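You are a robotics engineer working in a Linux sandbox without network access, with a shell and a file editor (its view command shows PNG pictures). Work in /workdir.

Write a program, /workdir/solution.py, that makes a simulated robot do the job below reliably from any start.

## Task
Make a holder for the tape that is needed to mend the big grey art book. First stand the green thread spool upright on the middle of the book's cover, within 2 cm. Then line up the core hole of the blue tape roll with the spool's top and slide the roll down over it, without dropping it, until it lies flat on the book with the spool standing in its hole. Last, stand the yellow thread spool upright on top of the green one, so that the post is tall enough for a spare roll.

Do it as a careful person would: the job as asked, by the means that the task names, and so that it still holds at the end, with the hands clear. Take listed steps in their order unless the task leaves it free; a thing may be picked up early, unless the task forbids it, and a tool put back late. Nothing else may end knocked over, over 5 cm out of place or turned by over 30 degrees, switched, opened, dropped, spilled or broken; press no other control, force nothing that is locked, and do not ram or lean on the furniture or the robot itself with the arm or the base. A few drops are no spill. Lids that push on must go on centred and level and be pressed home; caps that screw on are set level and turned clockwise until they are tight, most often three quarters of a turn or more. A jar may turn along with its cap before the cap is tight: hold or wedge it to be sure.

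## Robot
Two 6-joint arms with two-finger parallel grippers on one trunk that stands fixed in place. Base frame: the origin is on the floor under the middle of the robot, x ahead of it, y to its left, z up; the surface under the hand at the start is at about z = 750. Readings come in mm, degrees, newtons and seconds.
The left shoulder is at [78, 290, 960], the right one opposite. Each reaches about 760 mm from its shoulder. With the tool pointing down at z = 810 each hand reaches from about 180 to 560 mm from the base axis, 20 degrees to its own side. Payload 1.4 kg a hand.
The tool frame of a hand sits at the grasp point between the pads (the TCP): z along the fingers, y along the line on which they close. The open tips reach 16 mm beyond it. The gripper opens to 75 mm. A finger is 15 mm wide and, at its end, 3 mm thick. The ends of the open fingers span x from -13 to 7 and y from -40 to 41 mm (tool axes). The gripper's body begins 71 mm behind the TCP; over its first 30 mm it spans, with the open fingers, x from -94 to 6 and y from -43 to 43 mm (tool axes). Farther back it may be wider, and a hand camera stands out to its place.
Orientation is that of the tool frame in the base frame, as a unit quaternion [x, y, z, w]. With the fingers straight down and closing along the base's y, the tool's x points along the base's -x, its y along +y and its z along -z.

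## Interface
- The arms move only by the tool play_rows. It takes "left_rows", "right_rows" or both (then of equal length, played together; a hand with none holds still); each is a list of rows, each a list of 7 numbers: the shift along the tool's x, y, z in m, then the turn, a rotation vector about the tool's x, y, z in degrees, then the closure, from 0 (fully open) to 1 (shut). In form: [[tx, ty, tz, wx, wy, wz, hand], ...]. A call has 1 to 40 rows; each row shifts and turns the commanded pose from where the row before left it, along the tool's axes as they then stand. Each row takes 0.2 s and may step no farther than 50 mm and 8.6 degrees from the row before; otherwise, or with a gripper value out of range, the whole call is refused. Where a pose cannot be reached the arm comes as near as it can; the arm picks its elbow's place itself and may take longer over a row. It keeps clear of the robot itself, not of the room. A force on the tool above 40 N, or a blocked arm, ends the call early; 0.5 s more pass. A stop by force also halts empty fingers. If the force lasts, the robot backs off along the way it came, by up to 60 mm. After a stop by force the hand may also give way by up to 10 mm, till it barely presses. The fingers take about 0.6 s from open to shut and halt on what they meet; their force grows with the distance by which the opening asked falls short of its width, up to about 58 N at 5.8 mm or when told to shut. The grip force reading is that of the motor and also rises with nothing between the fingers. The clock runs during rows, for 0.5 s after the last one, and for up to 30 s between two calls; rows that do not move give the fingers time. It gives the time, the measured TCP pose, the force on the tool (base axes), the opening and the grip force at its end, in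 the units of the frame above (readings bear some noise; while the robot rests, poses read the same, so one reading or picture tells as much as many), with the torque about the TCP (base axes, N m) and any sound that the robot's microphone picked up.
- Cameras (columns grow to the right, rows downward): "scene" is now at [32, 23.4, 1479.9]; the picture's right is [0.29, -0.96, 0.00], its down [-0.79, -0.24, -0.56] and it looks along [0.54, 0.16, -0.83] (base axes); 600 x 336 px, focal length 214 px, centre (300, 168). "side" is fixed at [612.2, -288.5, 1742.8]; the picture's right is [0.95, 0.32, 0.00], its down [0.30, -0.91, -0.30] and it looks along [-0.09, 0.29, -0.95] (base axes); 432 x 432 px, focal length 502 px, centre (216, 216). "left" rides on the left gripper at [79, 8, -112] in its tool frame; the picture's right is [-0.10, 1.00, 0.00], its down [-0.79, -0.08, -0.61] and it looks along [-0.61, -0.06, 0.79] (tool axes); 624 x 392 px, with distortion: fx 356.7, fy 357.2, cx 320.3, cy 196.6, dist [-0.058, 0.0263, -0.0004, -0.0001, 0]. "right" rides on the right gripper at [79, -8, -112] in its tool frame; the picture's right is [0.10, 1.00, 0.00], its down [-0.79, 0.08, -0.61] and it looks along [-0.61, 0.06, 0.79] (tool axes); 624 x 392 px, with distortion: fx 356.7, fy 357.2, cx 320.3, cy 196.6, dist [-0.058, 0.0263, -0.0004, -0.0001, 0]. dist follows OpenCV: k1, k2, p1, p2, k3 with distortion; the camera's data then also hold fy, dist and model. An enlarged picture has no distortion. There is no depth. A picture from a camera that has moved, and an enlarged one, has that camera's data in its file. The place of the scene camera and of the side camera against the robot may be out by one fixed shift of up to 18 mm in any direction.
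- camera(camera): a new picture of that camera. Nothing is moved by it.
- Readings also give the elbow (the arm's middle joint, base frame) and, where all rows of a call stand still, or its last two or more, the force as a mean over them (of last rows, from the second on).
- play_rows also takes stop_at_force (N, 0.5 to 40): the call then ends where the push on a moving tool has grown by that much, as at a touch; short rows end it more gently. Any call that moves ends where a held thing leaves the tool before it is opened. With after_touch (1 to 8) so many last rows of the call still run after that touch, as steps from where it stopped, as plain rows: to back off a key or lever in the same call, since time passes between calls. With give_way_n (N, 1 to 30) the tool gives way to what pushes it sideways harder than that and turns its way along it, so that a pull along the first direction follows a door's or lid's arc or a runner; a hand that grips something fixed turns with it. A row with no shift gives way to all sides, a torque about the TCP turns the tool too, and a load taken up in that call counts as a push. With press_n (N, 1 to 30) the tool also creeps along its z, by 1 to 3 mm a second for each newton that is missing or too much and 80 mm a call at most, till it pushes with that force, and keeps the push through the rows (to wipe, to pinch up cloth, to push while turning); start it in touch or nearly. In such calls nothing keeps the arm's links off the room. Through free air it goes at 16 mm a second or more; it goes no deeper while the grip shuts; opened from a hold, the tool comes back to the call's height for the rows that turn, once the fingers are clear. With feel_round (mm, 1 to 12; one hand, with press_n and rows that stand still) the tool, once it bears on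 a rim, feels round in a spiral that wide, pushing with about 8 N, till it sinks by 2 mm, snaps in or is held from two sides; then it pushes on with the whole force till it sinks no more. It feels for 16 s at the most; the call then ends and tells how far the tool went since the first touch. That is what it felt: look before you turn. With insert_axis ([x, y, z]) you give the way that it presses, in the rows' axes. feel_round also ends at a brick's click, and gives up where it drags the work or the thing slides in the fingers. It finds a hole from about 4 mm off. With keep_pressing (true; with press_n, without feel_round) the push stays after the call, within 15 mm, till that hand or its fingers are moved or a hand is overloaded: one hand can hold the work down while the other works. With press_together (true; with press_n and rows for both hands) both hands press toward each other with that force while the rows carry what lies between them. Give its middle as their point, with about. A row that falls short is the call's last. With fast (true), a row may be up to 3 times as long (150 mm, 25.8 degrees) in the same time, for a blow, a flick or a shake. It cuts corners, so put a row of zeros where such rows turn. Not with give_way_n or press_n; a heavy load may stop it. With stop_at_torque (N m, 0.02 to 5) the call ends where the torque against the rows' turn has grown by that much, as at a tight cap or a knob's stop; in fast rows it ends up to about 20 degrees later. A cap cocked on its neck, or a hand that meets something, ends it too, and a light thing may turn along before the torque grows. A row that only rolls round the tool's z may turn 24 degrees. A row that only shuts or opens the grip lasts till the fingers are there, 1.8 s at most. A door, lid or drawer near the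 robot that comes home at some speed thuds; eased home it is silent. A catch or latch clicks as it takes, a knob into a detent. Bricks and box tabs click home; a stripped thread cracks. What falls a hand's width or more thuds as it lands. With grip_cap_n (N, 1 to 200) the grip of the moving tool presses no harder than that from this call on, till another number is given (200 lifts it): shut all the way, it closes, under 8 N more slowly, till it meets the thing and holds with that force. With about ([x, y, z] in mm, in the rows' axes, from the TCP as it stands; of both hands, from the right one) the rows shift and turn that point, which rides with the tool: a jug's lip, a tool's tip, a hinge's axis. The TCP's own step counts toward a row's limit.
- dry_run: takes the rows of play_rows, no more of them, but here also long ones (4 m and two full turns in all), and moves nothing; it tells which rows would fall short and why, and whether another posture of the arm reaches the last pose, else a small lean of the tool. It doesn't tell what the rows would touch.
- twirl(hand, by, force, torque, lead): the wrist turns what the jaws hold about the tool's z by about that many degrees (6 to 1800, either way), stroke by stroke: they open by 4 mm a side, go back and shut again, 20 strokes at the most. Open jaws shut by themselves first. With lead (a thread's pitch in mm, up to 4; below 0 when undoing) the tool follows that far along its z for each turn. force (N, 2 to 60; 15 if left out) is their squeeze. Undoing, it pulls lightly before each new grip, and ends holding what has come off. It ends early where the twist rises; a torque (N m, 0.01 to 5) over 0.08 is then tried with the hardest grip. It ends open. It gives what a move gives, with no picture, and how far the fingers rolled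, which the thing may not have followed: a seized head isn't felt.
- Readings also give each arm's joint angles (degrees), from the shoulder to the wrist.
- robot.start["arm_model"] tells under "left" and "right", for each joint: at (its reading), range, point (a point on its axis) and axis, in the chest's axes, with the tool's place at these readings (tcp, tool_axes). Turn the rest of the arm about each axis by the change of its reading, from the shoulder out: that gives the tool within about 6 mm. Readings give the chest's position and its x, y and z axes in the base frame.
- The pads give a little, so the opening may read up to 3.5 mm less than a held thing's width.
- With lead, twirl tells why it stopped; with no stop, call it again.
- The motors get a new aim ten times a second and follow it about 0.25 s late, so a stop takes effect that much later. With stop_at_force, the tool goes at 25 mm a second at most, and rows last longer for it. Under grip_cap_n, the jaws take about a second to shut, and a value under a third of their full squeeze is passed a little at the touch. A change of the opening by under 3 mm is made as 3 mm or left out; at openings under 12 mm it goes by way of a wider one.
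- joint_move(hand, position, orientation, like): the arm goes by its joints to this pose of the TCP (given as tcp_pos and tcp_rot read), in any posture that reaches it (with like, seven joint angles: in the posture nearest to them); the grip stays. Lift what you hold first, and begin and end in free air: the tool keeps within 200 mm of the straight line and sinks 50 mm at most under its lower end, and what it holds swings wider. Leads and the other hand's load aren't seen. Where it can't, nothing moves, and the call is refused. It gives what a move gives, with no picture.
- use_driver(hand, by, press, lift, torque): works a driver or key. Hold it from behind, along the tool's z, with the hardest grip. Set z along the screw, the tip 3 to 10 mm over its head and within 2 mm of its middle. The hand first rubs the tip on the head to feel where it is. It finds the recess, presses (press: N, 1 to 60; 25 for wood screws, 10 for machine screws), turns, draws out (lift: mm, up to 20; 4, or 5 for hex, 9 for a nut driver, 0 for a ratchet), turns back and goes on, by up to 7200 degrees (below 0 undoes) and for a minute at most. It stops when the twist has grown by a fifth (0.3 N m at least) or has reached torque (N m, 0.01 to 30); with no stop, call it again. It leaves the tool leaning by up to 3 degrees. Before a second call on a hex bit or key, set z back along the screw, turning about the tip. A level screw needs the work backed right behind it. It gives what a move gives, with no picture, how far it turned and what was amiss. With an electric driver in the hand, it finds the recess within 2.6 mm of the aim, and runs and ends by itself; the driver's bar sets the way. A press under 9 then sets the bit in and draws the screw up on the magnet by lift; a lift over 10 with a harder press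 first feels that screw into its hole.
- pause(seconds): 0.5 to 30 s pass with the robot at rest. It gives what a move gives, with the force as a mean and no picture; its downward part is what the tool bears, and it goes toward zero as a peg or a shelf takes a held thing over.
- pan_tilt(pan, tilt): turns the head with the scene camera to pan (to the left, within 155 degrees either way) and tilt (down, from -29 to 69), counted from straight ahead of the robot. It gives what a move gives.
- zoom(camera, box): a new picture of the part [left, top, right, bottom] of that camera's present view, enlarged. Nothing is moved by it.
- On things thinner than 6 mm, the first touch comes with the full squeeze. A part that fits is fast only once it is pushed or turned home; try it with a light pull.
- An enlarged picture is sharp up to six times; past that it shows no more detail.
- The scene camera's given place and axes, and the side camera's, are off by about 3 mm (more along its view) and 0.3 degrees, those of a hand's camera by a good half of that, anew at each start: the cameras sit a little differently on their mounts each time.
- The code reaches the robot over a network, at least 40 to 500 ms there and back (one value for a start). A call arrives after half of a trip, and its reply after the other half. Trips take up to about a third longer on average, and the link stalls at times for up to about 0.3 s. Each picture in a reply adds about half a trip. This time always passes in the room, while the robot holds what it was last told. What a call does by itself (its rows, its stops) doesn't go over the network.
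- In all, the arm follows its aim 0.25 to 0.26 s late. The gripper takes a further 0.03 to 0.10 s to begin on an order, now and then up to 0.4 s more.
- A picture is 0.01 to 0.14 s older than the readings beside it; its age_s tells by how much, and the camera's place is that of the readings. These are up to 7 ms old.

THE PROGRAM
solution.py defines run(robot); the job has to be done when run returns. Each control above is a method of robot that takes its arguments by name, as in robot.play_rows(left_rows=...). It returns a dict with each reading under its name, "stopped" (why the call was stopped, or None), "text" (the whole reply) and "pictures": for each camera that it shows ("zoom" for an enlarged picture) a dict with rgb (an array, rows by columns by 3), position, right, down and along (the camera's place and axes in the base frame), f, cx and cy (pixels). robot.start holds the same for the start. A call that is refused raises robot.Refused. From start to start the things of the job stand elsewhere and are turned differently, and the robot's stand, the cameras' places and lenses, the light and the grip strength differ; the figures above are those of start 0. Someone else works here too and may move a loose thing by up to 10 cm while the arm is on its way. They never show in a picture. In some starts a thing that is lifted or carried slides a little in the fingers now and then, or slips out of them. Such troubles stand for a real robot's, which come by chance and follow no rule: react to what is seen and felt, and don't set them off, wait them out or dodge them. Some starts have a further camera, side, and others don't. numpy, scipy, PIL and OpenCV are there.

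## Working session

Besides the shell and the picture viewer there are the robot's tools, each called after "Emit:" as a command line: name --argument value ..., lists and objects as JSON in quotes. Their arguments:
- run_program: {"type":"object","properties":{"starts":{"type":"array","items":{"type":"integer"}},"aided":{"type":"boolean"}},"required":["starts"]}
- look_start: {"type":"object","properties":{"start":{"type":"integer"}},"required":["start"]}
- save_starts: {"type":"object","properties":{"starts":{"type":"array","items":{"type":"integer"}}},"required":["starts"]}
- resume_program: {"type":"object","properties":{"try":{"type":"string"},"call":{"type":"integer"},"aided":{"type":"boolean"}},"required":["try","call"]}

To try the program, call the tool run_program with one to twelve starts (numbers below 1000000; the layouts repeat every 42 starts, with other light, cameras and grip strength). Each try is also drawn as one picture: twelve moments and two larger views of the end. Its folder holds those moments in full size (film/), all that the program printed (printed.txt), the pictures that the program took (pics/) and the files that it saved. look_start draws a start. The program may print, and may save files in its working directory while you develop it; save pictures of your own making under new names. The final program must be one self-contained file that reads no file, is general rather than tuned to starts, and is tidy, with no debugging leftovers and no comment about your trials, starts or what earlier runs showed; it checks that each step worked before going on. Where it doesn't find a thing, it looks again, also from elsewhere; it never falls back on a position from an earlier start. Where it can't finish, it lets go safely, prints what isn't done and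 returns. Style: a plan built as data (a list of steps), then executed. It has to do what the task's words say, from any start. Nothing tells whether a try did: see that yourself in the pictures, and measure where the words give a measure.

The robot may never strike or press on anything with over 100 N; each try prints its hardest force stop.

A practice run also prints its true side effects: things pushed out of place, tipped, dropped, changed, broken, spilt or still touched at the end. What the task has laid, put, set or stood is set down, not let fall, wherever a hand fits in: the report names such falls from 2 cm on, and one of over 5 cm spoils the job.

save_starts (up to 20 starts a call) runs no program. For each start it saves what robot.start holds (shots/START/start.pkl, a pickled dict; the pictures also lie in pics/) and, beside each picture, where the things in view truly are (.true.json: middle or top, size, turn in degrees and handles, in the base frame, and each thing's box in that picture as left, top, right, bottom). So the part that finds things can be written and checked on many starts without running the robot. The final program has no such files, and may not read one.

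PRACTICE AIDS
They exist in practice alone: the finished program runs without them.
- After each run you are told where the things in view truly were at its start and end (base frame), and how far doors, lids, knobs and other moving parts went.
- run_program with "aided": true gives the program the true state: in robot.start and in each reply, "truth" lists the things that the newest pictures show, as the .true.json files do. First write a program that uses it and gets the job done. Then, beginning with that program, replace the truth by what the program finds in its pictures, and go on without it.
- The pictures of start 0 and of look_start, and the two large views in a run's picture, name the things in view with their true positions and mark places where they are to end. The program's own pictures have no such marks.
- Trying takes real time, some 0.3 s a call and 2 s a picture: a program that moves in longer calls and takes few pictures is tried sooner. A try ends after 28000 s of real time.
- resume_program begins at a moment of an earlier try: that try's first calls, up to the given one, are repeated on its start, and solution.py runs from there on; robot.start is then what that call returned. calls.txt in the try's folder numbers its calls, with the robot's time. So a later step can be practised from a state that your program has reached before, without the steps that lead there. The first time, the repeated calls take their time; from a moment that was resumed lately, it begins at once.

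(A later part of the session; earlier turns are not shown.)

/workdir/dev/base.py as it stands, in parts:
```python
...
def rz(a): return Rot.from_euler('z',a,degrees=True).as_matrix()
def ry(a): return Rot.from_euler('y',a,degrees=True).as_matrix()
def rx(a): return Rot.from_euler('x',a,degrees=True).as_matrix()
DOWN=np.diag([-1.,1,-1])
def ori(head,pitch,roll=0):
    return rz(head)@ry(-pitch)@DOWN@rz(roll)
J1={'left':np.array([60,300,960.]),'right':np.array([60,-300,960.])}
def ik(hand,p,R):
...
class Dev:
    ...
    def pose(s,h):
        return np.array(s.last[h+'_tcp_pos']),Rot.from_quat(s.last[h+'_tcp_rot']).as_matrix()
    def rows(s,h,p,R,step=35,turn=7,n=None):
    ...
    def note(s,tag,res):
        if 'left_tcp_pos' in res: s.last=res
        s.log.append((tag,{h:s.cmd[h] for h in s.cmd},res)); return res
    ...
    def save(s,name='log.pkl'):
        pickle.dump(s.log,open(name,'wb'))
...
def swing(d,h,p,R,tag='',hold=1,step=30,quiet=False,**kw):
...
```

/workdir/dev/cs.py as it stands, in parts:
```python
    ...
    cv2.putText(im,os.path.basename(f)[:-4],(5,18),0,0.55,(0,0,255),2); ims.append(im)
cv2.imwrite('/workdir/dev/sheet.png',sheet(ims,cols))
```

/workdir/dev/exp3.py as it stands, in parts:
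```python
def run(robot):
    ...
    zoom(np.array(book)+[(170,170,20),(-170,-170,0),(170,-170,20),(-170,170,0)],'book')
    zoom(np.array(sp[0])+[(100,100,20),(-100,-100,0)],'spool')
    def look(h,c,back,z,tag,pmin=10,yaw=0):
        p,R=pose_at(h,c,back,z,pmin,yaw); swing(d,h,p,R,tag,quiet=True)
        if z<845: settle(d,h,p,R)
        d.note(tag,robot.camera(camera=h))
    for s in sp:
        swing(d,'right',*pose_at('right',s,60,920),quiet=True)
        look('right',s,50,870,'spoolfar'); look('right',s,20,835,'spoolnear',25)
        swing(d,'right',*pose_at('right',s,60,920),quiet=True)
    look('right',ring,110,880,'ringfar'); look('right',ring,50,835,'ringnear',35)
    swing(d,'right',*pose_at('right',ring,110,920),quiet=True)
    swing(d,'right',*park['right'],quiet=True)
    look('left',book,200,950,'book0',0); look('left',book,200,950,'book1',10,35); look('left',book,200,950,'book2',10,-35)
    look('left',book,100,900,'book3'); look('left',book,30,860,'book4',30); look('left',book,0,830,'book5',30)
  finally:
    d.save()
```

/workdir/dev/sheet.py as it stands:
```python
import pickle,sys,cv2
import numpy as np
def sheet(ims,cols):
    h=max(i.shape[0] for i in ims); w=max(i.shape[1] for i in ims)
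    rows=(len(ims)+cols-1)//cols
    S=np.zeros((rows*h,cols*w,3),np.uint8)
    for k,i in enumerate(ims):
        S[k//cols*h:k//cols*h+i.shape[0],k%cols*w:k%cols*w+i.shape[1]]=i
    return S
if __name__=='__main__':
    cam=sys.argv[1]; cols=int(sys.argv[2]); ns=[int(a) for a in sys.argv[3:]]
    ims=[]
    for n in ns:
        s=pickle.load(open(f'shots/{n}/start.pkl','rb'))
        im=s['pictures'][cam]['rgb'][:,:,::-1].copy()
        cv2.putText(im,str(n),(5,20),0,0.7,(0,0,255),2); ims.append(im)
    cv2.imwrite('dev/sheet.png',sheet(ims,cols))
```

```bash
cd /workdir && cat > dev/jl.py <<'E'
import sys; sys.path.insert(0,'/workdir/dev')
from base import *
np.set_printoptions(suppress=True,linewidth=200,formatter={'float':lambda v:'%5.1f'%v})
def jl(run,tags):
  log=pickle.load(open(f'/workdir/runs/{run}/log.pkl','rb'))
  prev={};pc={};on=False;t=0
  for tag,cmd,r in log:
    if 'right_tcp_pos' not in r: continue
    if tag!='settle': on=tag in tags
    for h in('left','right'):
      qc=ik(h,*cmd[h])[0]
      qm=ik(h,np.array(r[h+'_tcp_pos']),Rot.from_quat(r[h+'_tcp_rot']).as_matrix())[0]
      if on and h in prev and np.abs(qc-pc[h]).max()>0: print('%8s'%tag,h[0],'%4.1f'%(r['clock']-t),'q',qm[1:4],'dc',(qc-pc[h])[:4],'dq',(qm-prev[h])[:4],'e',(qc-qm)[:4],'xyz',r[h+'_tcp_pos']-cmd[h][0],'F',np.array(r[h+'_force']))
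      prev[h]=qm;pc[h]=qc
    t=r['clock']
if __name__=='__main__':
  for run in sys.argv[2:]: jl(run,sys.argv[1].split(','))
E
python3 dev/jl.py ringnear,book5 007_start1 007_start6 007_start9
```

```text
ringnear r  2.1 q [ 66.4  41.1  31.4] dc [ -0.0   8.5  -1.7 -17.8] dq [  0.1   8.6  -1.6 -17.8] e [  0.2   1.1  -1.1   0.2] xyz [ -1.1  -2.4   4.6] F [-16.1  -3.6  -0.2]
  settle r  1.2 q [ 67.7  39.6  31.9] dc [  0.2   0.9  -0.7  -0.2] dq [  0.3   1.3  -1.4   0.5] e [  0.1   0.7  -0.4  -0.5] xyz [ -1.7  -1.9   3.3] F [ -8.8  -1.8  -0.4]
  settle r  1.2 q [ 68.0  38.5  31.8] dc [ -0.1   0.2  -0.7   0.5] dq [  0.0   0.4  -1.1  -0.1] e [  0.0   0.5  -0.0   0.1] xyz [  1.6  -0.4   5.8] F [-10.2  -1.7  -0.7]
  settle r  1.2 q [ 67.9  41.5  30.4] dc [ -0.1  -1.6   3.7  -2.1] dq [ -0.1  -0.1   3.0  -1.4] e [  0.0  -1.0   0.7  -0.6] xyz [ -1.3  -0.9  -6.8] F [  4.6   0.5  -0.7]
  settle r  1.1 q [ 68.2  36.3  33.9] dc [ -0.0   1.1  -5.0   3.9] dq [  0.0   0.3  -5.2   3.5] e [  0.0  -0.2   0.9  -0.1] xyz [  2.7  -0.0   4.1] F [ -4.3  -1.6   0.3]
   book5 l  1.8 q [ 65.3  41.3  40.1] dc [  0.0   6.8  -4.8  -6.0] dq [  0.0   6.7  -4.8  -5.3] e [  0.2   0.4   0.1  -1.2] xyz [ -3.8  -0.6   3.0] F [ -7.4   1.2  -0.2]
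  settle l  1.2 q [ 66.9  38.7  40.4] dc [  0.2   1.8  -2.8   1.0] dq [  0.2   1.6  -2.5   0.2] e [  0.2   0.6  -0.1  -0.5] xyz [ -1.3  -0.8   4.4] F [ -7.3   1.4   0.4]
  settle l  1.1 q [ 66.8  40.1  39.2] dc [ -0.1  -1.2   2.6  -1.4] dq [ -0.0  -0.1   1.4  -1.2] e [  0.1  -0.5   1.1  -0.7] xyz [  0.4  -0.8   0.2] F [  3.7  -0.7   1.3]
  settle l  1.3 q [ 66.6  41.6  39.0] dc [ -0.1  -0.9   0.8   0.1] dq [ -0.0  -0.3   1.4  -0.2] e [  0.1  -1.1   0.4  -0.4] xyz [ -2.3   0.4  -9.7] F [  7.2  -1.8  -0.9]
  settle l  1.2 q [ 66.8  39.0  41.3] dc [ -0.0   1.3  -4.8   3.5] dq [ -0.1   0.3  -2.5   2.4] e [  0.1  -0.1  -1.8   0.7] xyz [ -4.6   0.8 -11.0] F [ -0.1  -0.3  -1.3]
ringnear r  2.6 q [ 30.4 104.8  10.1] dc [ -0.0  -3.3  21.8 -43.5] dq [ -0.2  -2.1  20.3 -42.5] e [ -0.2  -0.3   0.3  -0.2] xyz [  0.5   1.0  -1.0] F [  3.6   0.6   0.1]
  settle r  1.3 q [ 30.5 104.8  10.2] dc [ -0.1  -0.2   0.0   0.2] dq [  0.0   0.1   0.0   0.1] e [ -0.3  -0.6   0.3  -0.2] xyz [  0.0   2.1  -3.1] F [  3.6  -0.1  -0.5]
  settle r  1.3 q [ 30.4 104.9  10.2] dc [ -0.1  -0.1  -0.3   0.5] dq [ -0.2  -0.1   0.1  -0.0] e [ -0.2  -0.7  -0.1   0.3] xyz [ -0.7   1.2  -5.1] F [  1.7   0.2  -1.4]
  settle r  1.2 q [ 30.3 105.0  10.4] dc [  0.1  -0.1  -0.4   0.5] dq [  0.0  -0.1   0.1   0.2] e [ -0.1  -0.7  -0.6   0.6] xyz [ -2.7   0.4  -7.4] F [ -0.5   0.9  -2.2]
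  settle r  1.3 q [ 30.3 104.4  10.9] dc [  0.1   0.1  -0.8   0.7] dq [  0.1  -0.0  -0.6   0.6] e [ -0.1  -0.6  -0.8   0.7] xyz [ -3.3   0.3  -7.6] F [ -0.6  -0.3  -2.2]
   book5 l  2.1 q [ 65.4  39.7  44.5] dc [  0.0  12.2 -16.3   4.1] dq [  0.0  11.0 -16.5   3.8] e [  0.0  -0.0   0.9  -0.5] xyz [  1.4  -0.6   4.3] F [ -8.2   3.7  -0.6]
  settle l  1.3 q [ 65.4  42.6  42.6] dc [ -0.0  -0.6   2.1  -1.5] dq [  0.1   0.1   2.9  -2.0] e [ -0.1  -0.7   0.2  -0.1] xyz [ -1.0   0.9  -5.9] F [  4.7  -1.7   0.6]
  settle l  1.2 q [ 65.3  38.7  45.4] dc [ -0.0   1.2  -4.6   3.4] dq [ -0.0  -0.1  -3.9   2.9] e [ -0.1   0.6  -0.5   0.5] xyz [  1.2  -0.1   4.0] F [-12.1   6.1  -0.8]
  settle l  1.3 q [ 65.7  41.9  43.2] dc [  0.0  -1.0   4.2  -3.2] dq [ -0.0   0.4   3.2  -2.2] e [ -0.0  -0.7   0.5  -0.6] xyz [ -1.4   1.1  -5.1] F [  7.8  -3.8   0.3]
  settle l  1.3 q [ 65.2  39.2  45.0] dc [ -0.0   1.2  -4.5   3.3] dq [ -0.0  -0.5  -2.7   1.8] e [  0.0   1.0  -1.3   0.9] xyz [  0.4  -0.3   3.4] F [ -2.9   2.3  -1.9]
ringnear r  1.5 q [ 68.0  43.5  17.7] dc [  0.0   8.4   1.0 -22.4] dq [ -0.0   8.7   0.4 -21.1] e [  0.2   1.2  -1.5   0.0] xyz [ -2.8  -1.6   3.8] F [ -9.7   0.0   0.3]
  settle r  1.0 q [ 69.9  40.3  18.0] dc [  0.2   1.5  -2.2   0.7] dq [  0.1   1.9  -3.2   0.3] e [  0.3   0.9  -0.5   0.4] xyz [  1.4  -2.5   7.8] F [ -9.7  -0.6   0.6]
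  settle r  1.0 q [ 70.2  43.7  16.2] dc [  0.1  -1.7   4.2  -2.6] dq [  0.2   0.2   3.4  -1.8] e [  0.2  -1.0   0.3  -0.4] xyz [ -2.5  -1.4 -10.3] F [  8.8  -0.5  -1.5]
  settle r  1.0 q [ 69.5  38.7  19.9] dc [ -0.1   0.8  -5.7   4.9] dq [ -0.0  -0.7  -5.0   3.7] e [  0.1   0.5  -0.4   0.8] xyz [  2.3  -0.3   5.3] F [ -3.6  -0.1  -0.1]
  settle r  1.0 q [ 70.2  43.6  17.0] dc [ -0.1  -1.3   6.2  -4.9] dq [ -0.0   0.7   4.9  -2.9] e [  0.0  -1.6   0.9  -1.1] xyz [ -3.9   0.8 -14.7] F [  8.0  -0.3  -2.4]
   book5 l  1.3 q [ 67.3  46.4  14.1] dc [ -0.0   6.6  -2.4 -10.2] dq [  0.0   5.2   0.6 -12.0] e [ -0.1   1.9  -2.4   0.8] xyz [ -1.8   2.5   6.5] F [ -7.3   3.1   0.6]
  settle l  1.0 q [ 69.1  44.6  13.8] dc [ -0.1   1.7  -1.9   0.2] dq [ -0.1   1.8  -1.8  -0.3] e [ -0.1   1.8  -2.5   1.3] xyz [ -0.7   2.2   6.1] F [ -8.0   4.9   0.8]
  settle l  1.0 q [ 69.1  44.6  13.8] dc [ -0.0  -0.5   1.0  -0.4] dq [ -0.0   0.0  -0.0   0.0] e [ -0.2   1.3  -1.5   0.8] xyz [  0.4   1.8   5.7] F [ -8.6   4.8   0.6]
  settle l  1.0 q [ 69.2  44.5  13.8] dc [ -0.0  -0.5   1.0  -0.4] dq [ -0.0   0.1  -0.1   0.0] e [ -0.2   0.6  -0.5   0.4] xyz [  1.6   1.3   5.0] F [  2.6  -1.2   1.0]
  settle l  1.0 q [ 69.3  44.9  13.8] dc [ -0.0  -0.6   1.0  -0.4] dq [ -0.0   0.1   0.4   0.0] e [ -0.2  -0.0   0.1  -0.1] xyz [  1.0   1.6   0.2] F [  5.0  -2.6   0.5]
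```

```bash
cd /workdir && cat >> dev/base.py <<'E'
def fk(h,q):
    a,q2,q4,q5,t6,q7=q
    t5=180-q2-q4-q5; s=np.radians([q2,q2+q4-13.77,t5])
    r=20+264*np.sin(s[0])+252.2*np.sin(s[1])+73.8*np.sin(s[2]); z=264*np.cos(s[0])+252.2*np.cos(s[1])-73.8*np.cos(s[2])
    R=rz(a)@ry(-t5)@rx(t6)@DOWN@rz(q7)
    return J1[h]+rz(a)@[r,0,z]+166.6*R[:,2]+44*R[:,0],R
def jac(h,q):
    p,R=fk(h,q); J=[]
    for j in range(6):
        dq=np.zeros(6); dq[j]=1e-3; p1,R1=fk(h,q+dq)
        J.append(np.r_[(p1-p)/1000,Rot.from_matrix(R1@R.T).as_rotvec()]/np.radians(1e-3))
    return np.array(J)
E
cat > dev/exp4.py <<'E'
def run(robot):
  d=Dev(robot); h='right'
  np.set_printoptions(suppress=True,linewidth=200,formatter={'float':lambda v:'%5.2f'%v})
  def pr(tag):
    r=d.last; qc=ik(h,*d.cmd[h])[0]; qm=ik(h,*d.pose(h))[0]
    tau=jac(h,qm)@np.r_[r.get(h+'_mean force',r[h+'_force']),r[h+'_ft_torque']]
    print('%6s'%tag,'c',(qc-q0)[:4],'m',(qm-q0)[:4],'e',(qc-qm)[:4],'tau',tau[:4],'xyz',d.pose(h)[0]-d.cmd[h][0])
  try:
    swing(d,h,[640,-300,930],ori(0,40),quiet=True)
    swing(d,h,[670,-300,890],ori(0,40),quiet=True)
    q0=ik(h,*d.cmd[h])[0]; print(q0); pr('0')
    for k in range(2): d.note('p',robot.pause(seconds=1)); pr('pause')
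    d.note('z',robot.play_rows(right_rows=[[0]*7]*5)); pr('zeros')
    for j,st in ((1,0.4),(2,0.6),(0,0.2)):
        q=q0.copy()
        for s in [1]*5+[-1]*10+[1]*5:
            q[j]+=s*st
            d.note('j',robot.play_rows(right_rows=d.rows(h,*fk(h,q),n=1))); pr('j%d%+d'%(j,s))
  finally:
    d.save()
E
cat dev/base.py dev/exp4.py > solution.py
```

```text
(no output)
```

Emit:
run_program --starts '[1]'

```text
start 1: the program ran to its end; ended at 72 s after 65 calls; force stops 0; side effects: none; picture: runs/008_start1/film.png
truly, at the start (base frame, mm): thread spool middle [535.0, -141.0, 777.0], turned 179.0 degrees; art book middle [641.0, 113.0, 768.0], turned 11.0 degrees; masking tape middle [739.0, -177.0, 762.0], turned -123.0 degrees; thread spool middle [502.0, -252.0, 777.0], turned 148.0 degrees
truly, at the end (base frame, mm): thread spool middle [535.0, -141.0, 777.0], turned 179.0 degrees; art book middle [641.0, 113.0, 768.0], turned 11.0 degrees; masking tape middle [739.0, -177.0, 762.0], turned -123.0 degrees; thread spool middle [502.0, -252.0, 777.0], turned 148.0 degrees; drawing folder middle [855.0, -510.0, 766.0], turned -178.0 degrees; sketchbook middle [780.0, -630.0, 755.0], turned 177.0 degrees; sketchbook middle [765.0, -640.0, 761.0], turned -178.0 degrees
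.39 -2.07] xyz [ 1.63 -1.99  2.70]
  j0+1 c [ 0.80 -0.00  0.00 -0.00] m [ 0.63  0.51 -1.11  0.62] e [ 0.17 -0.51  1.11 -0.62] tau [-0.09 -0.39 -0.92 -0.85] xyz [ 1.36 -1.72  0.70]
  j0+1 c [ 1.00  0.00  0.00  0.00] m [ 0.80  0.38 -0.60  0.35] e [ 0.20 -0.38  0.60 -0.35] tau [-0.72  1.82  2.68  2.09] xyz [ 0.59 -1.55 -0.70]
  j0-1 c [ 0.80 -0.00  0.00 -0.00] m [ 0.64  0.34 -0.36  0.25] e [ 0.16 -0.34  0.36 -0.25] tau [-0.24 -0.18 -0.09 -0.01] xyz [ 0.06 -0.92 -1.70]
  j0-1 c [ 0.60 -0.00  0.00 -0.00] m [ 0.61  0.37 -0.47  0.32] e [-0.01 -0.37  0.47 -0.32] tau [ 0.61 -0.84 -1.22 -0.93] xyz [ 0.13  0.51 -1.50]
  j0-1 c [ 0.40  0.00  0.00  0.00] m [ 0.48  0.37 -0.40  0.25] e [-0.08 -0.37  0.40 -0.25] tau [ 0.62 -0.27 -0.68 -0.63] xyz [ 0.11  1.44 -1.80]
  j0-1 c [ 0.20  0.00  0.00  0.00] m [ 0.45  0.31 -0.32  0.28] e [-0.25 -0.31  0.32 -0.28] tau [ 0.04  0.10 -0.47 -0.60] xyz [-0.20  2.87 -1.70]
  j0-1 c [ 0.00  0.00  0.00  0.00] m [ 0.24  0.27 -0.18  0.18] e [-0.24 -0.27  0.18 -0.18] tau [ 0.50 -1.10 -1.64 -1.27] xyz [-0.30  3.00 -2.00]
  j0-1 c [-0.20  0.00  0.00  0.00] m [ 0.05  0.18  0.78 -0.47] e [-0.25 -0.18 -0.78  0.47] tau [ 0.25 -0.93 -1.84 -1.58] xyz [-1.50  2.93 -5.90]
  j0-1 c [-0.40  0.00  0.00  0.00] m [-0.12  0.22  0.83 -0.57] e [-0.28 -0.22 -0.83  0.57] tau [ 0.52 -0.03 -0.48 -0.49] xyz [-1.39  3.46 -6.50]
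  j0-1 c [-0.60 -0.00  0.00 -0.00] m [-0.29  0.19  0.83 -0.53] e [-0.31 -0.19 -0.83  0.53] tau [ 0.13  0.37 -0.24 -0.46] xyz [-1.47  3.59 -6.20]
  j0-1 c [-0.80 -0.00  0.00 -0.00] m [-0.63  0.21  0.53 -0.26] e [-0.17 -0.21 -0.53  0.26] tau [ 0.25  0.92  0.98  0.63] xyz [-1.34  2.12 -5.10]
  j0-1 c [-1.00  0.00  0.00  0.00] m [-0.77  0.14  0.52 -0.28] e [-0.23 -0.14 -0.52  0.28] tau [ 0.03  1.24  1.35  0.89] xyz [-1.11  2.55 -4.20]
  j0+1 c [-0.80 -0.00  0.00 -0.00] m [-0.70  0.23  0.17 -0.13] e [-0.10 -0.23 -0.17  0.13] tau [ 0.20  0.34 -0.29 -0.49] xyz [-0.44  1.42 -3.20]
  j0+1 c [-0.60 -0.00  0.00 -0.00] m [-0.58  0.29 -0.10  0.19] e [-0.02 -0.29  0.10 -0.19] tau [-0.45  1.16  0.55 -0.00] xyz [-0.67  0.49 -2.70]
  j0+1 c [-0.40  0.00  0.00  0.00] m [-0.47  0.17  0.28 -0.22] e [ 0.07 -0.17 -0.28  0.22] tau [-0.23  0.90  0.98  0.63] xyz [-0.49 -0.64 -3.10]
  j0+1 c [-0.20  0.00  0.00  0.00] m [-0.42  0.34 -1.09  0.97] e [ 0.22 -0.34  1.09 -0.97] tau [-0.00  0.81  1.53  1.33] xyz [ 0.10 -2.27  1.50]
  j0+1 c [ 0.00  0.00  0.00  0.00] m [-0.31  0.30 -1.07  1.01] e [ 0.31 -0.30  1.07 -1.01] tau [-0.71  0.56  1.11  0.97] xyz [ 0.00 -3.00  1.80]
```

```bash
cd /workdir && cat runs/008_start1/printed.txt
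```

```text
[ 0.00 55.32 50.22 34.46 -0.00 -0.00]
     0 c [ 0.00  0.00  0.00  0.00] m [-0.22 -1.20  1.57 -0.25] e [ 0.22  1.20 -1.57  0.25] tau [-0.21  0.70  1.65  1.48] xyz [-3.70 -1.60  2.60]
 pause c [ 0.00  0.00  0.00  0.00] m [-0.22 -1.16  1.51 -0.22] e [ 0.22  1.16 -1.51  0.22] tau [-0.19  0.86  1.77  1.55] xyz [-3.60 -1.60  2.60]
 pause c [ 0.00  0.00  0.00  0.00] m [-0.21 -1.13  1.44 -0.19] e [ 0.21  1.13 -1.44  0.19] tau [-0.13  0.70  1.65  1.51] xyz [-3.50 -1.50  2.60]
 zeros c [ 0.00  0.00  0.00  0.00] m [-0.21 -1.13  1.42 -0.17] e [ 0.21  1.13 -1.42  0.17] tau [-0.02  0.75  1.67  1.51] xyz [-3.50 -1.50  2.70]
  j1+1 c [ 0.00  0.40 -0.00  0.00] m [-0.20 -0.10 -0.14  0.36] e [ 0.20  0.50  0.14 -0.36] tau [-0.59 -0.40 -0.61 -0.47] xyz [-0.20 -1.50  5.32]
  j1+1 c [ 0.00  0.80 -0.00  0.00] m [-0.19 -0.08  0.34 -0.25] e [ 0.19  0.88 -0.34  0.25] tau [-0.46 -0.81 -0.63 -0.30] xyz [ 0.73 -1.40  7.33]
  j1+1 c [ 0.00  1.20 -0.00  0.00] m [-0.25  0.01  0.40 -0.29] e [ 0.25  1.19 -0.40  0.29] tau [ 0.32 -1.28 -0.97 -0.44] xyz [ 1.10 -2.00 10.24]
  j1+1 c [ 0.00  1.60  0.00 -0.00] m [-0.28  0.63  0.66 -0.20] e [ 0.28  0.97 -0.66  0.20] tau [-0.02 -0.30 -0.45 -0.33] xyz [-0.52 -3.00  6.05]
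  j1+1 c [ 0.00  2.00  0.00 -0.00] m [-0.21  0.72  0.65 -0.05] e [ 0.21  1.28 -0.65  0.05] tau [ 0.07 -0.92 -0.16  0.28] xyz [-0.50 -1.90  9.05]
  j1-1 c [ 0.00  1.60  0.00 -0.00] m [-0.31  0.83  0.62 -0.09] e [ 0.31  0.77 -0.62  0.09] tau [-0.26  2.05  3.33  2.66] xyz [-1.02 -2.90  4.15]
  j1-1 c [ 0.00  1.20 -0.00  0.00] m [-0.19  0.81  0.49  0.05] e [ 0.19  0.39 -0.49 -0.05] tau [ 0.17  1.48  2.02  1.51] xyz [-1.60 -2.10  0.74]
  j1-1 c [ 0.00  0.80 -0.00  0.00] m [-0.14  0.92  0.14  0.03] e [ 0.14 -0.12 -0.14 -0.03] tau [ 0.36  0.56  0.35  0.12] xyz [-0.87 -1.70 -2.27]
  j1-1 c [ 0.00  0.40 -0.00  0.00] m [-0.20  0.88  0.17  0.04] e [ 0.20 -0.48 -0.17 -0.04] tau [-0.09  0.56  0.63  0.41] xyz [-1.50 -2.20 -6.18]
  j1-1 c [ 0.00  0.00  0.00  0.00] m [-0.20  0.88 -0.32  0.43] e [ 0.20 -0.88  0.32 -0.43] tau [ 0.27  1.09  1.20  0.79] xyz [-1.50 -2.20 -7.90]
  j1-1 c [ 0.00 -0.40  0.00 -0.00] m [-0.14  0.87 -0.82  0.80] e [ 0.14 -1.27  0.82 -0.80] tau [ 0.06  2.05  3.20  2.56] xyz [-1.37 -1.70 -9.42]
  j1-1 c [ 0.00 -0.80  0.00  0.00] m [-0.20  0.80 -1.00  0.68] e [ 0.20 -1.60  1.00 -0.68] tau [-0.13  0.02 -1.16 -1.34] xyz [-0.62 -2.20 -11.44]
  j1-1 c [ 0.00 -1.20  0.00 -0.00] m [-0.24  0.31 -0.81  0.63] e [ 0.24 -1.51  0.81 -0.63] tau [-0.40  0.99 -0.65 -1.27] xyz [-0.94 -2.60 -11.57]
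  j1-1 c [ 0.00 -1.60  0.00 -0.00] m [-0.17  0.05 -0.99  0.71] e [ 0.17 -1.65  0.99 -0.71] tau [-0.37  1.13  0.51 -0.02] xyz [-0.62 -1.90 -12.00]
  j1-1 c [ 0.00 -2.00  0.00 -0.00] m [-0.21 -0.49 -1.23  0.85] e [ 0.21 -1.51  1.23 -0.85] tau [ 0.23 -1.23 -3.33 -3.13] xyz [-0.08 -2.30 -9.43]
  j1+1 c [ 0.00 -1.60  0.00 -0.00] m [-0.16 -0.84 -0.48  0.61] e [ 0.16 -0.76  0.48 -0.61] tau [-0.08  1.41  1.69  1.18] xyz [-1.22 -1.80 -6.00]
  j1+1 c [ 0.00 -1.20  0.00 -0.00] m [-0.13 -0.93 -0.33  0.29] e [ 0.13 -0.27  0.33 -0.29] tau [-0.04  1.37  2.31  1.88] xyz [-0.14 -1.60 -1.27]
  j1+1 c [ 0.00 -0.80  0.00  0.00] m [-0.16 -0.71 -0.60  0.35] e [ 0.16 -0.09  0.60 -0.35] tau [-0.34 -0.17 -0.41 -0.38] xyz [ 0.88 -1.50  2.26]
  j1+1 c [ 0.00 -0.40  0.00 -0.00] m [-0.14 -0.93  0.02  0.05] e [ 0.14  0.53 -0.02 -0.05] tau [ 0.16 -0.34  0.06  0.26] xyz [ 0.33 -1.30  5.18]
  j1+1 c [ 0.00  0.00  0.00  0.00] m [-0.10 -0.61 -0.45  0.35] e [ 0.10  0.61  0.45 -0.35] tau [ 0.10  0.05  0.45  0.49] xyz [ 1.10 -1.30  8.50]
  j2+1 c [ 0.00  0.00  0.60 -0.00] m [-0.10 -0.47  0.12  0.11] e [ 0.10  0.47  0.48 -0.11] tau [-0.77  1.14  2.64  2.37] xyz [ 2.03 -0.90  7.69]
  j2+1 c [ 0.00  0.00  1.20  0.00] m [-0.14 -0.30  0.34  0.34] e [ 0.14  0.30  0.86 -0.34] tau [ 0.18  0.95  1.67  1.37] xyz [ 2.49 -1.30  7.96]
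  j2+1 c [ 0.00 -0.00  1.80 -0.00] m [-0.19 -0.12  0.90  0.57] e [ 0.19  0.12  0.90 -0.57] tau [-0.67 -0.75 -0.19  0.14] xyz [ 1.60 -1.70  5.80]
  j2+1 c [ 0.00  0.00  2.40  0.00] m [-0.12 -0.12  2.17 -0.11] e [ 0.12  0.12  0.23  0.11] tau [-0.56  1.59  2.87  2.34] xyz [ 1.55 -1.10  2.92]
  j2+1 c [ 0.00  0.00  3.00 -0.00] m [-0.11 -0.34  3.51 -0.51] e [ 0.11  0.34 -0.51  0.51] tau [ 0.28  1.43  2.55  2.06] xyz [ 0.34 -1.30  1.21]
  j2-1 c [ 0.00  0.00  2.40  0.00] m [-0.12 -0.37  3.34 -0.42] e [ 0.12  0.37 -0.94  0.42] tau [-0.47  0.10 -0.11 -0.14] xyz [-1.75 -1.10 -1.38]
  j2-1 c [ 0.00 -0.00  1.80 -0.00] m [-0.08 -0.17  1.43  0.46] e [ 0.08  0.17  0.37 -0.46] tau [-0.62 -1.26 -2.20 -1.80] xyz [ 0.00 -0.70  3.20]
  j2-1 c [ 0.00  0.00  1.20  0.00] m [-0.14 -0.14  1.53  0.07] e [ 0.14  0.14 -0.33 -0.07] tau [-0.27  1.65  2.87  2.35] xyz [-1.41 -1.60 -0.84]
  j2-1 c [ 0.00  0.00  0.60 -0.00] m [-0.23 -0.23  0.52  0.34] e [ 0.23  0.23  0.08 -0.34] tau [ 0.19 -0.95 -2.01 -1.74] xyz [-0.67 -2.50  2.19]
  j2-1 c [ 0.00  0.00  0.00  0.00] m [-0.09 -0.12  0.02  0.48] e [ 0.09  0.12 -0.02 -0.48] tau [-0.02  2.66  3.82  2.92] xyz [-1.70 -0.80  0.10]
  j2-1 c [ 0.00  0.00 -0.60 -0.00] m [-0.12 -0.18 -0.51  0.45] e [ 0.12  0.18 -0.09 -0.45] tau [-0.48  0.12  0.87  0.95] xyz [-1.79 -1.10  0.28]
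  j2-1 c [ 0.00  0.00 -1.20 -0.00] m [-0.13 -0.02 -1.46  0.11] e [ 0.13  0.02  0.26 -0.11] tau [-0.12 -0.77 -1.36 -1.12] xyz [ 0.57 -1.20  1.64]
  j2-1 c [ 0.00  0.00 -1.80  0.00] m [-0.16 -0.09 -1.36 -0.14] e [ 0.16  0.09 -0.44  0.14] tau [ 0.04  0.15 -0.41 -0.56] xyz [-1.03 -1.50 -1.72]
  j2-1 c [ 0.00  0.00 -2.40 -0.00] m [-0.18 -0.09 -2.65  0.54] e [ 0.18  0.09  0.25 -0.54] tau [-0.36  1.41  2.07  1.65] xyz [-0.99 -1.70  1.39]
  j2-1 c [ 0.00 -0.00 -3.00 -0.00] m [-0.07 -0.05 -3.14  0.37] e [ 0.07  0.05  0.14 -0.37] tau [-0.17 -0.81 -1.20 -0.95] xyz [-0.81 -0.60  0.58]
  j2+1 c [ 0.00  0.00 -2.40 -0.00] m [-0.14  0.02 -3.14  0.41] e [ 0.14 -0.02  0.74 -0.41] tau [ 0.10  0.55  0.77  0.61] xyz [ 1.11 -1.30  3.79]
  j2+1 c [ 0.00  0.00 -1.80  0.00] m [-0.12  0.36 -3.70  1.04] e [ 0.12 -0.36  1.90 -1.04] tau [-0.25  0.76  1.88  1.79] xyz [ 2.67 -1.40  6.58]
  j2+1 c [ 0.00  0.00 -1.20 -0.00] m [-0.15  0.49 -3.14  0.70] e [ 0.15 -0.49  1.94 -0.70] tau [-0.37 -0.56 -0.36 -0.14] xyz [ 3.97 -1.40  6.14]
  j2+1 c [ 0.00  0.00 -0.60 -0.00] m [-0.12  0.38 -2.11  0.62] e [ 0.12 -0.38  1.51 -0.62] tau [-0.24 -0.46 -0.50 -0.35] xyz [ 2.91 -1.10  4.68]
  j2+1 c [ 0.00  0.00  0.00  0.00] m [-0.07  0.26 -0.63  0.02] e [ 0.07 -0.26  0.63 -0.02] tau [-0.35  0.34  1.16  1.12] xyz [ 2.00 -0.60  1.40]
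  j0+1 c [ 0.20  0.00  0.00  0.00] m [ 0.06  0.33 -0.85  0.18] e [ 0.14 -0.33  0.85 -0.18] tau [-0.55 -0.25 -1.01 -1.00] xyz [ 2.20 -1.53  1.80]
  j0+1 c [ 0.40  0.00  0.00  0.00] m [ 0.29  0.37 -0.91  0.30] e [ 0.11 -0.37  0.91 -0.30] tau [-0.87 -0.05  0.21  0.26] xyz [ 1.91 -1.46  1.50]
  j0+1 c [ 0.60 -0.00  0.00 -0.00] m [ 0.38  0.25 -0.96  0.47] e [ 0.22 -0.25  0.96 -0.47] tau [-0.32 -1.20 -2.39 -2.07] xyz [ 1.63 -1.99  2.70]
  j0+1 c [ 0.80 -0.00  0.00 -0.00] m [ 0.63  0.51 -1.11  0.62] e [ 0.17 -0.51  1.11 -0.62] tau [-0.09 -0.39 -0.92 -0.85] xyz [ 1.36 -1.72  0.70]
  j0+1 c [ 1.00  0.00  0.00  0.00] m [ 0.80  0.38 -0.60  0.35] e [ 0.20 -0.38  0.60 -0.35] tau [-0.72  1.82  2.68  2.09] xyz [ 0.59 -1.55 -0.70]
  j0-1 c [ 0.80 -0.00  0.00 -0.00] m [ 0.64  0.34 -0.36  0.25] e [ 0.16 -0.34  0.36 -0.25] tau [-0.24 -0.18 -0.09 -0.01] xyz [ 0.06 -0.92 -1.70]
  j0-1 c [ 0.60 -0.00  0.00 -0.00] m [ 0.61  0.37 -0.47  0.32] e [-0.01 -0.37  0.47 -0.32] tau [ 0.61 -0.84 -1.22 -0.93] xyz [ 0.13  0.51 -1.50]
  j0-1 c [ 0.40  0.00  0.00  0.00] m [ 0.48  0.37 -0.40  0.25] e [-0.08 -0.37  0.40 -0.25] tau [ 0.62 -0.27 -0.68 -0.63] xyz [ 0.11  1.44 -1.80]
  j0-1 c [ 0.20  0.00  0.00  0.00] m [ 0.45  0.31 -0.32  0.28] e [-0.25 -0.31  0.32 -0.28] tau [ 0.04  0.10 -0.47 -0.60] xyz [-0.20  2.87 -1.70]
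  j0-1 c [ 0.00  0.00  0.00  0.00] m [ 0.24  0.27 -0.18  0.18] e [-0.24 -0.27  0.18 -0.18] tau [ 0.50 -1.10 -1.64 -1.27] xyz [-0.30  3.00 -2.00]
  j0-1 c [-0.20  0.00  0.00  0.00] m [ 0.05  0.18  0.78 -0.47] e [-0.25 -0.18 -0.78  0.47] tau [ 0.25 -0.93 -1.84 -1.58] xyz [-1.50  2.93 -5.90]
  j0-1 c [-0.40  0.00  0.00  0.00] m [-0.12  0.22  0.83 -0.57] e [-0.28 -0.22 -0.83  0.57] tau [ 0.52 -0.03 -0.48 -0.49] xyz [-1.39  3.46 -6.50]
  j0-1 c [-0.60 -0.00  0.00 -0.00] m [-0.29  0.19  0.83 -0.53] e [-0.31 -0.19 -0.83  0.53] tau [ 0.13  0.37 -0.24 -0.46] xyz [-1.47  3.59 -6.20]
  j0-1 c [-0.80 -0.00  0.00 -0.00] m [-0.63  0.21  0.53 -0.26] e [-0.17 -0.21 -0.53  0.26] tau [ 0.25  0.92  0.98  0.63] xyz [-1.34  2.12 -5.10]
  j0-1 c [-1.00  0.00  0.00  0.00] m [-0.77  0.14  0.52 -0.28] e [-0.23 -0.14 -0.52  0.28] tau [ 0.03  1.24  1.35  0.89] xyz [-1.11  2.55 -4.20]
  j0+1 c [-0.80 -0.00  0.00 -0.00] m [-0.70  0.23  0.17 -0.13] e [-0.10 -0.23 -0.17  0.13] tau [ 0.20  0.34 -0.29 -0.49] xyz [-0.44  1.42 -3.20]
  j0+1 c [-0.60 -0.00  0.00 -0.00] m [-0.58  0.29 -0.10  0.19] e [-0.02 -0.29  0.10 -0.19] tau [-0.45  1.16  0.55 -0.00] xyz [-0.67  0.49 -2.70]
  j0+1 c [-0.40  0.00  0.00  0.00] m [-0.47  0.17  0.28 -0.22] e [ 0.07 -0.17 -0.28  0.22] tau [-0.23  0.90  0.98  0.63] xyz [-0.49 -0.64 -3.10]
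  j0+1 c [-0.20  0.00  0.00  0.00] m [-0.42  0.34 -1.09  0.97] e [ 0.22 -0.34  1.09 -0.97] tau [-0.00  0.81  1.53  1.33] xyz [ 0.10 -2.27  1.50]
  j0+1 c [ 0.00  0.00  0.00  0.00] m [-0.31  0.30 -1.07  1.01] e [ 0.31 -0.30  1.07 -1.01] tau [-0.71  0.56  1.11  0.97] xyz [ 0.00 -3.00  1.80]
```

```bash
cd /workdir
python3 - <<'E'
import sys; sys.path.insert(0,'/workdir/dev')
from base import *
from sheet import sheet
import cv2
ims=[]
for run in ('007_start9','007_start16'):
  for tag,cmd,r in pickle.load(open(f'runs/{run}/log.pkl','rb')):
    if tag in ('wide','spool','spoolnear','ringnear','book3','book5','book4'):
      for k,c in r['pictures'].items():
        im=cv2.resize(c['rgb'][:,:,::-1],None,fx=.72,fy=.72,interpolation=cv2.INTER_AREA); cv2.putText(im,tag,(5,15),0,.5,(0,0,255),1); ims.append(im)
cv2.imwrite('/workdir/dev/sheet.png',sheet(ims,4))
E
```

```text
(no output)
```

View /workdir/dev/sheet.png

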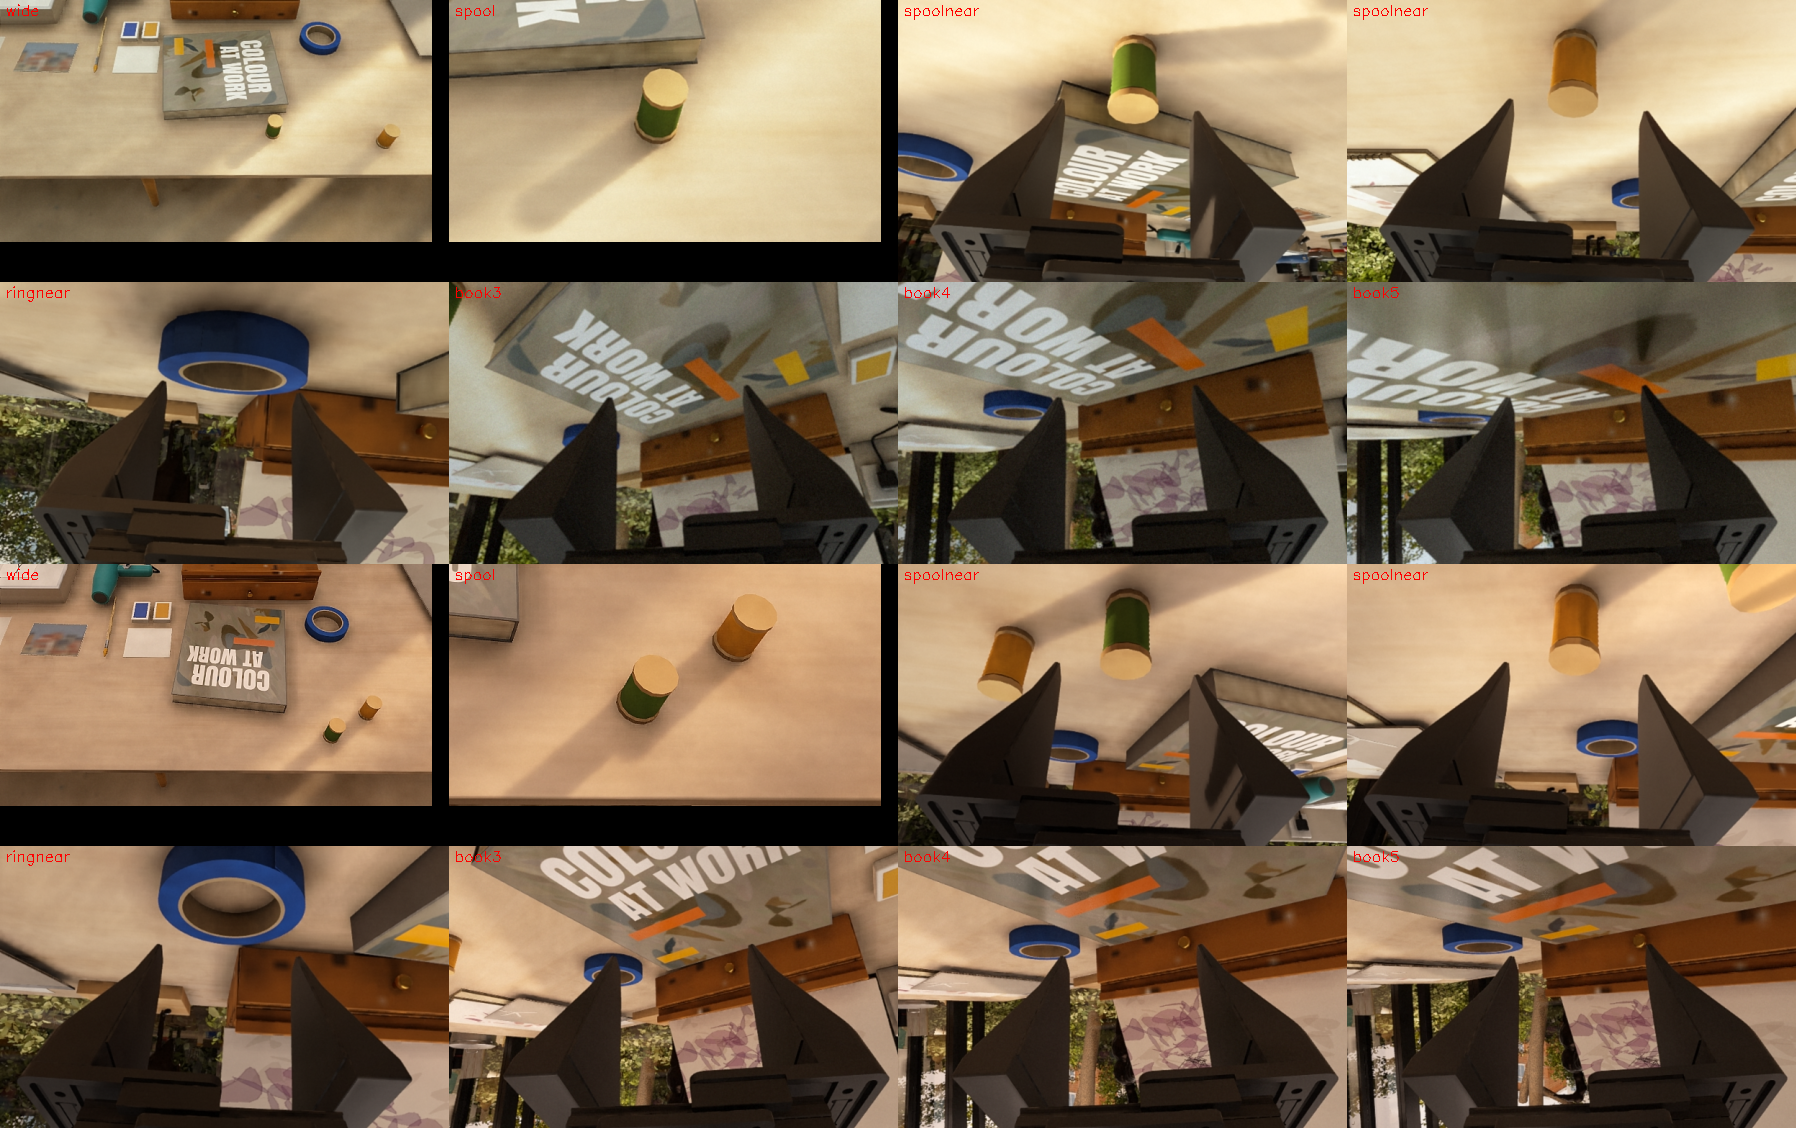

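```bash
cd /workdir && python3 - <<'E'
import sys; sys.path.insert(0,'/workdir/dev')
from base import *
from sheet import sheet
import cv2
def get(run,tag,n=0):
    L=[list(r['pictures'].values())[0] for t,c,r in pickle.load(open(f'runs/{run}/log.pkl','rb')) if t==tag and r['pictures']]
    return L[n]['rgb'][:,:,::-1]
a=cv2.resize(get('007_start16','spool')[30:230,220:470],None,fx=2.5,fy=2.5,interpolation=cv2.INTER_CUBIC)
b=cv2.resize(get('007_start16','spoolnear',1)[10:170,240:400],None,fx=3.1,fy=3.1,interpolation=cv2.INTER_CUBIC)
c=cv2.resize(get('007_start9','ringnear')[20:180,210:450],None,fx=2.6,fy=2.6,interpolation=cv2.INTER_CUBIC)
cv2.imwrite('/workdir/dev/sheet.png',sheet([a,b,c],3))
np.set_printoptions(precision=2,suppress=True)
# colour statistics of saturated blobs near the true places
for run in ('007_start1','007_start6','007_start9','007_start16','007_start18','007_start36'):
  for tag,cmd,r in pickle.load(open(f'runs/{run}/log.pkl','rb')):
    if tag in('spoolnear','ringnear') and r['pictures']:
      c=r['pictures']['right']; im=cv2.GaussianBlur(c['rgb'].astype(np.float32),(0,0),1)+4
      a=np.log(im[...,0]/im[...,1]); b=np.log(im[...,2]/im[...,1])
      roi=np.zeros(a.shape,bool); roi[:150,260:380]=1
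      m=roi&((b<-0.75) if tag[0]=='s' else (b>0.25)); m=cv2.erode(m.astype(np.uint8),np.ones((5,5)))>0
      t=roi&~(cv2.dilate(m.astype(np.uint8),np.ones((31,31)))>0)
      if m.any(): print(run,tag,np.median(im[m],0),'a',np.percentile(a[m],[5,50,95]),'b',np.percentile(b[m],[5,50,95]),'table',np.median(a[t]).round(2),np.percentile(b[t],[2,50]))
E
```

```text
007_start1 spoolnear [63.06 71.1  23.04] a [-0.16 -0.12 -0.08] b [-1.18 -1.12 -1.04] table 0.19 [-0.41 -0.2 ]
007_start1 spoolnear [149.35  87.93  20.79] a [0.5  0.54 0.56] b [-1.52 -1.44 -1.33] table 0.19 [-0.42 -0.2 ]
007_start1 ringnear [ 52.11  82.22 148.2 ] a [-0.52 -0.44 -0.36] b [0.56 0.59 0.61] table 0.23 [-0.49 -0.25]
007_start6 spoolnear [64.76 69.65 20.59] a [-0.1  -0.06 -0.03] b [-1.29 -1.22 -1.14] table 0.24 [-0.5  -0.26]
007_start6 spoolnear [144.74  79.91  16.99] a [0.57 0.59 0.62] b [-1.64 -1.55 -1.41] table 0.24 [-0.49 -0.26]
007_start6 ringnear [31.74 42.21 69.21] a [-0.47 -0.28 -0.22] b [0.44 0.51 0.58] table 0.39 [-0.59 -0.49]
007_start9 spoolnear [71.95 76.61 21.85] a [-0.11 -0.09 -0.04] b [-1.3  -1.21 -1.09] table 0.11 [-0.54 -0.26]
007_start9 spoolnear [141.01  82.34  17.96] a [0.5  0.53 0.56] b [-1.62 -1.52 -1.38] table 0.17 [-0.5  -0.28]
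007_start9 ringnear [21.88 31.11 46.5 ] a [-0.42 -0.31 -0.24] b [0.37 0.45 0.56] table 0.2 [-0.52 -0.27]
007_start16 spoolnear [44.7  46.78 13.66] a [-0.1  -0.06 -0.01] b [-1.32 -1.23 -1.14] table 0.21 [-0.48 -0.25]
007_start16 spoolnear [150.76  83.76  17.8 ] a [0.55 0.6  0.62] b [-1.65 -1.54 -1.39] table 0.22 [-0.5  -0.27]
007_start16 ringnear [ 37.1   61.06 114.72] a [-0.55 -0.46 -0.28] b [0.48 0.62 0.65] table 0.32 [-0.62 -0.36]
007_start18 spoolnear [55.49 54.17 13.93] a [-0.03  0.02  0.12] b [-1.44 -1.34 -1.24] table 0.31 [-0.59 -0.34]
007_start18 spoolnear [124.51  63.33  12.64] a [0.16 0.66 0.73] b [-1.77 -1.66 -1.3 ] table 0.31 [-0.6  -0.33]
007_start18 ringnear [31.13 38.34 58.92] a [-0.44 -0.22 -0.13] b [0.39 0.45 0.57] table 0.45 [-0.65 -0.57]
007_start36 spoolnear [49.08 56.18 17.66] a [-0.17 -0.13 -0.06] b [-1.25 -1.16 -1.07] table 0.23 [-0.34 -0.26]
007_start36 spoolnear [141.34  81.18  18.1 ] a [0.54 0.56 0.58] b [-1.61 -1.49 -1.37] table 0.23 [-0.31 -0.27]
007_start36 ringnear [21.65 31.52 55.28] a [-0.49 -0.37 -0.27] b [0.49 0.58 0.65] table 0.27 [-0.49 -0.29]
```

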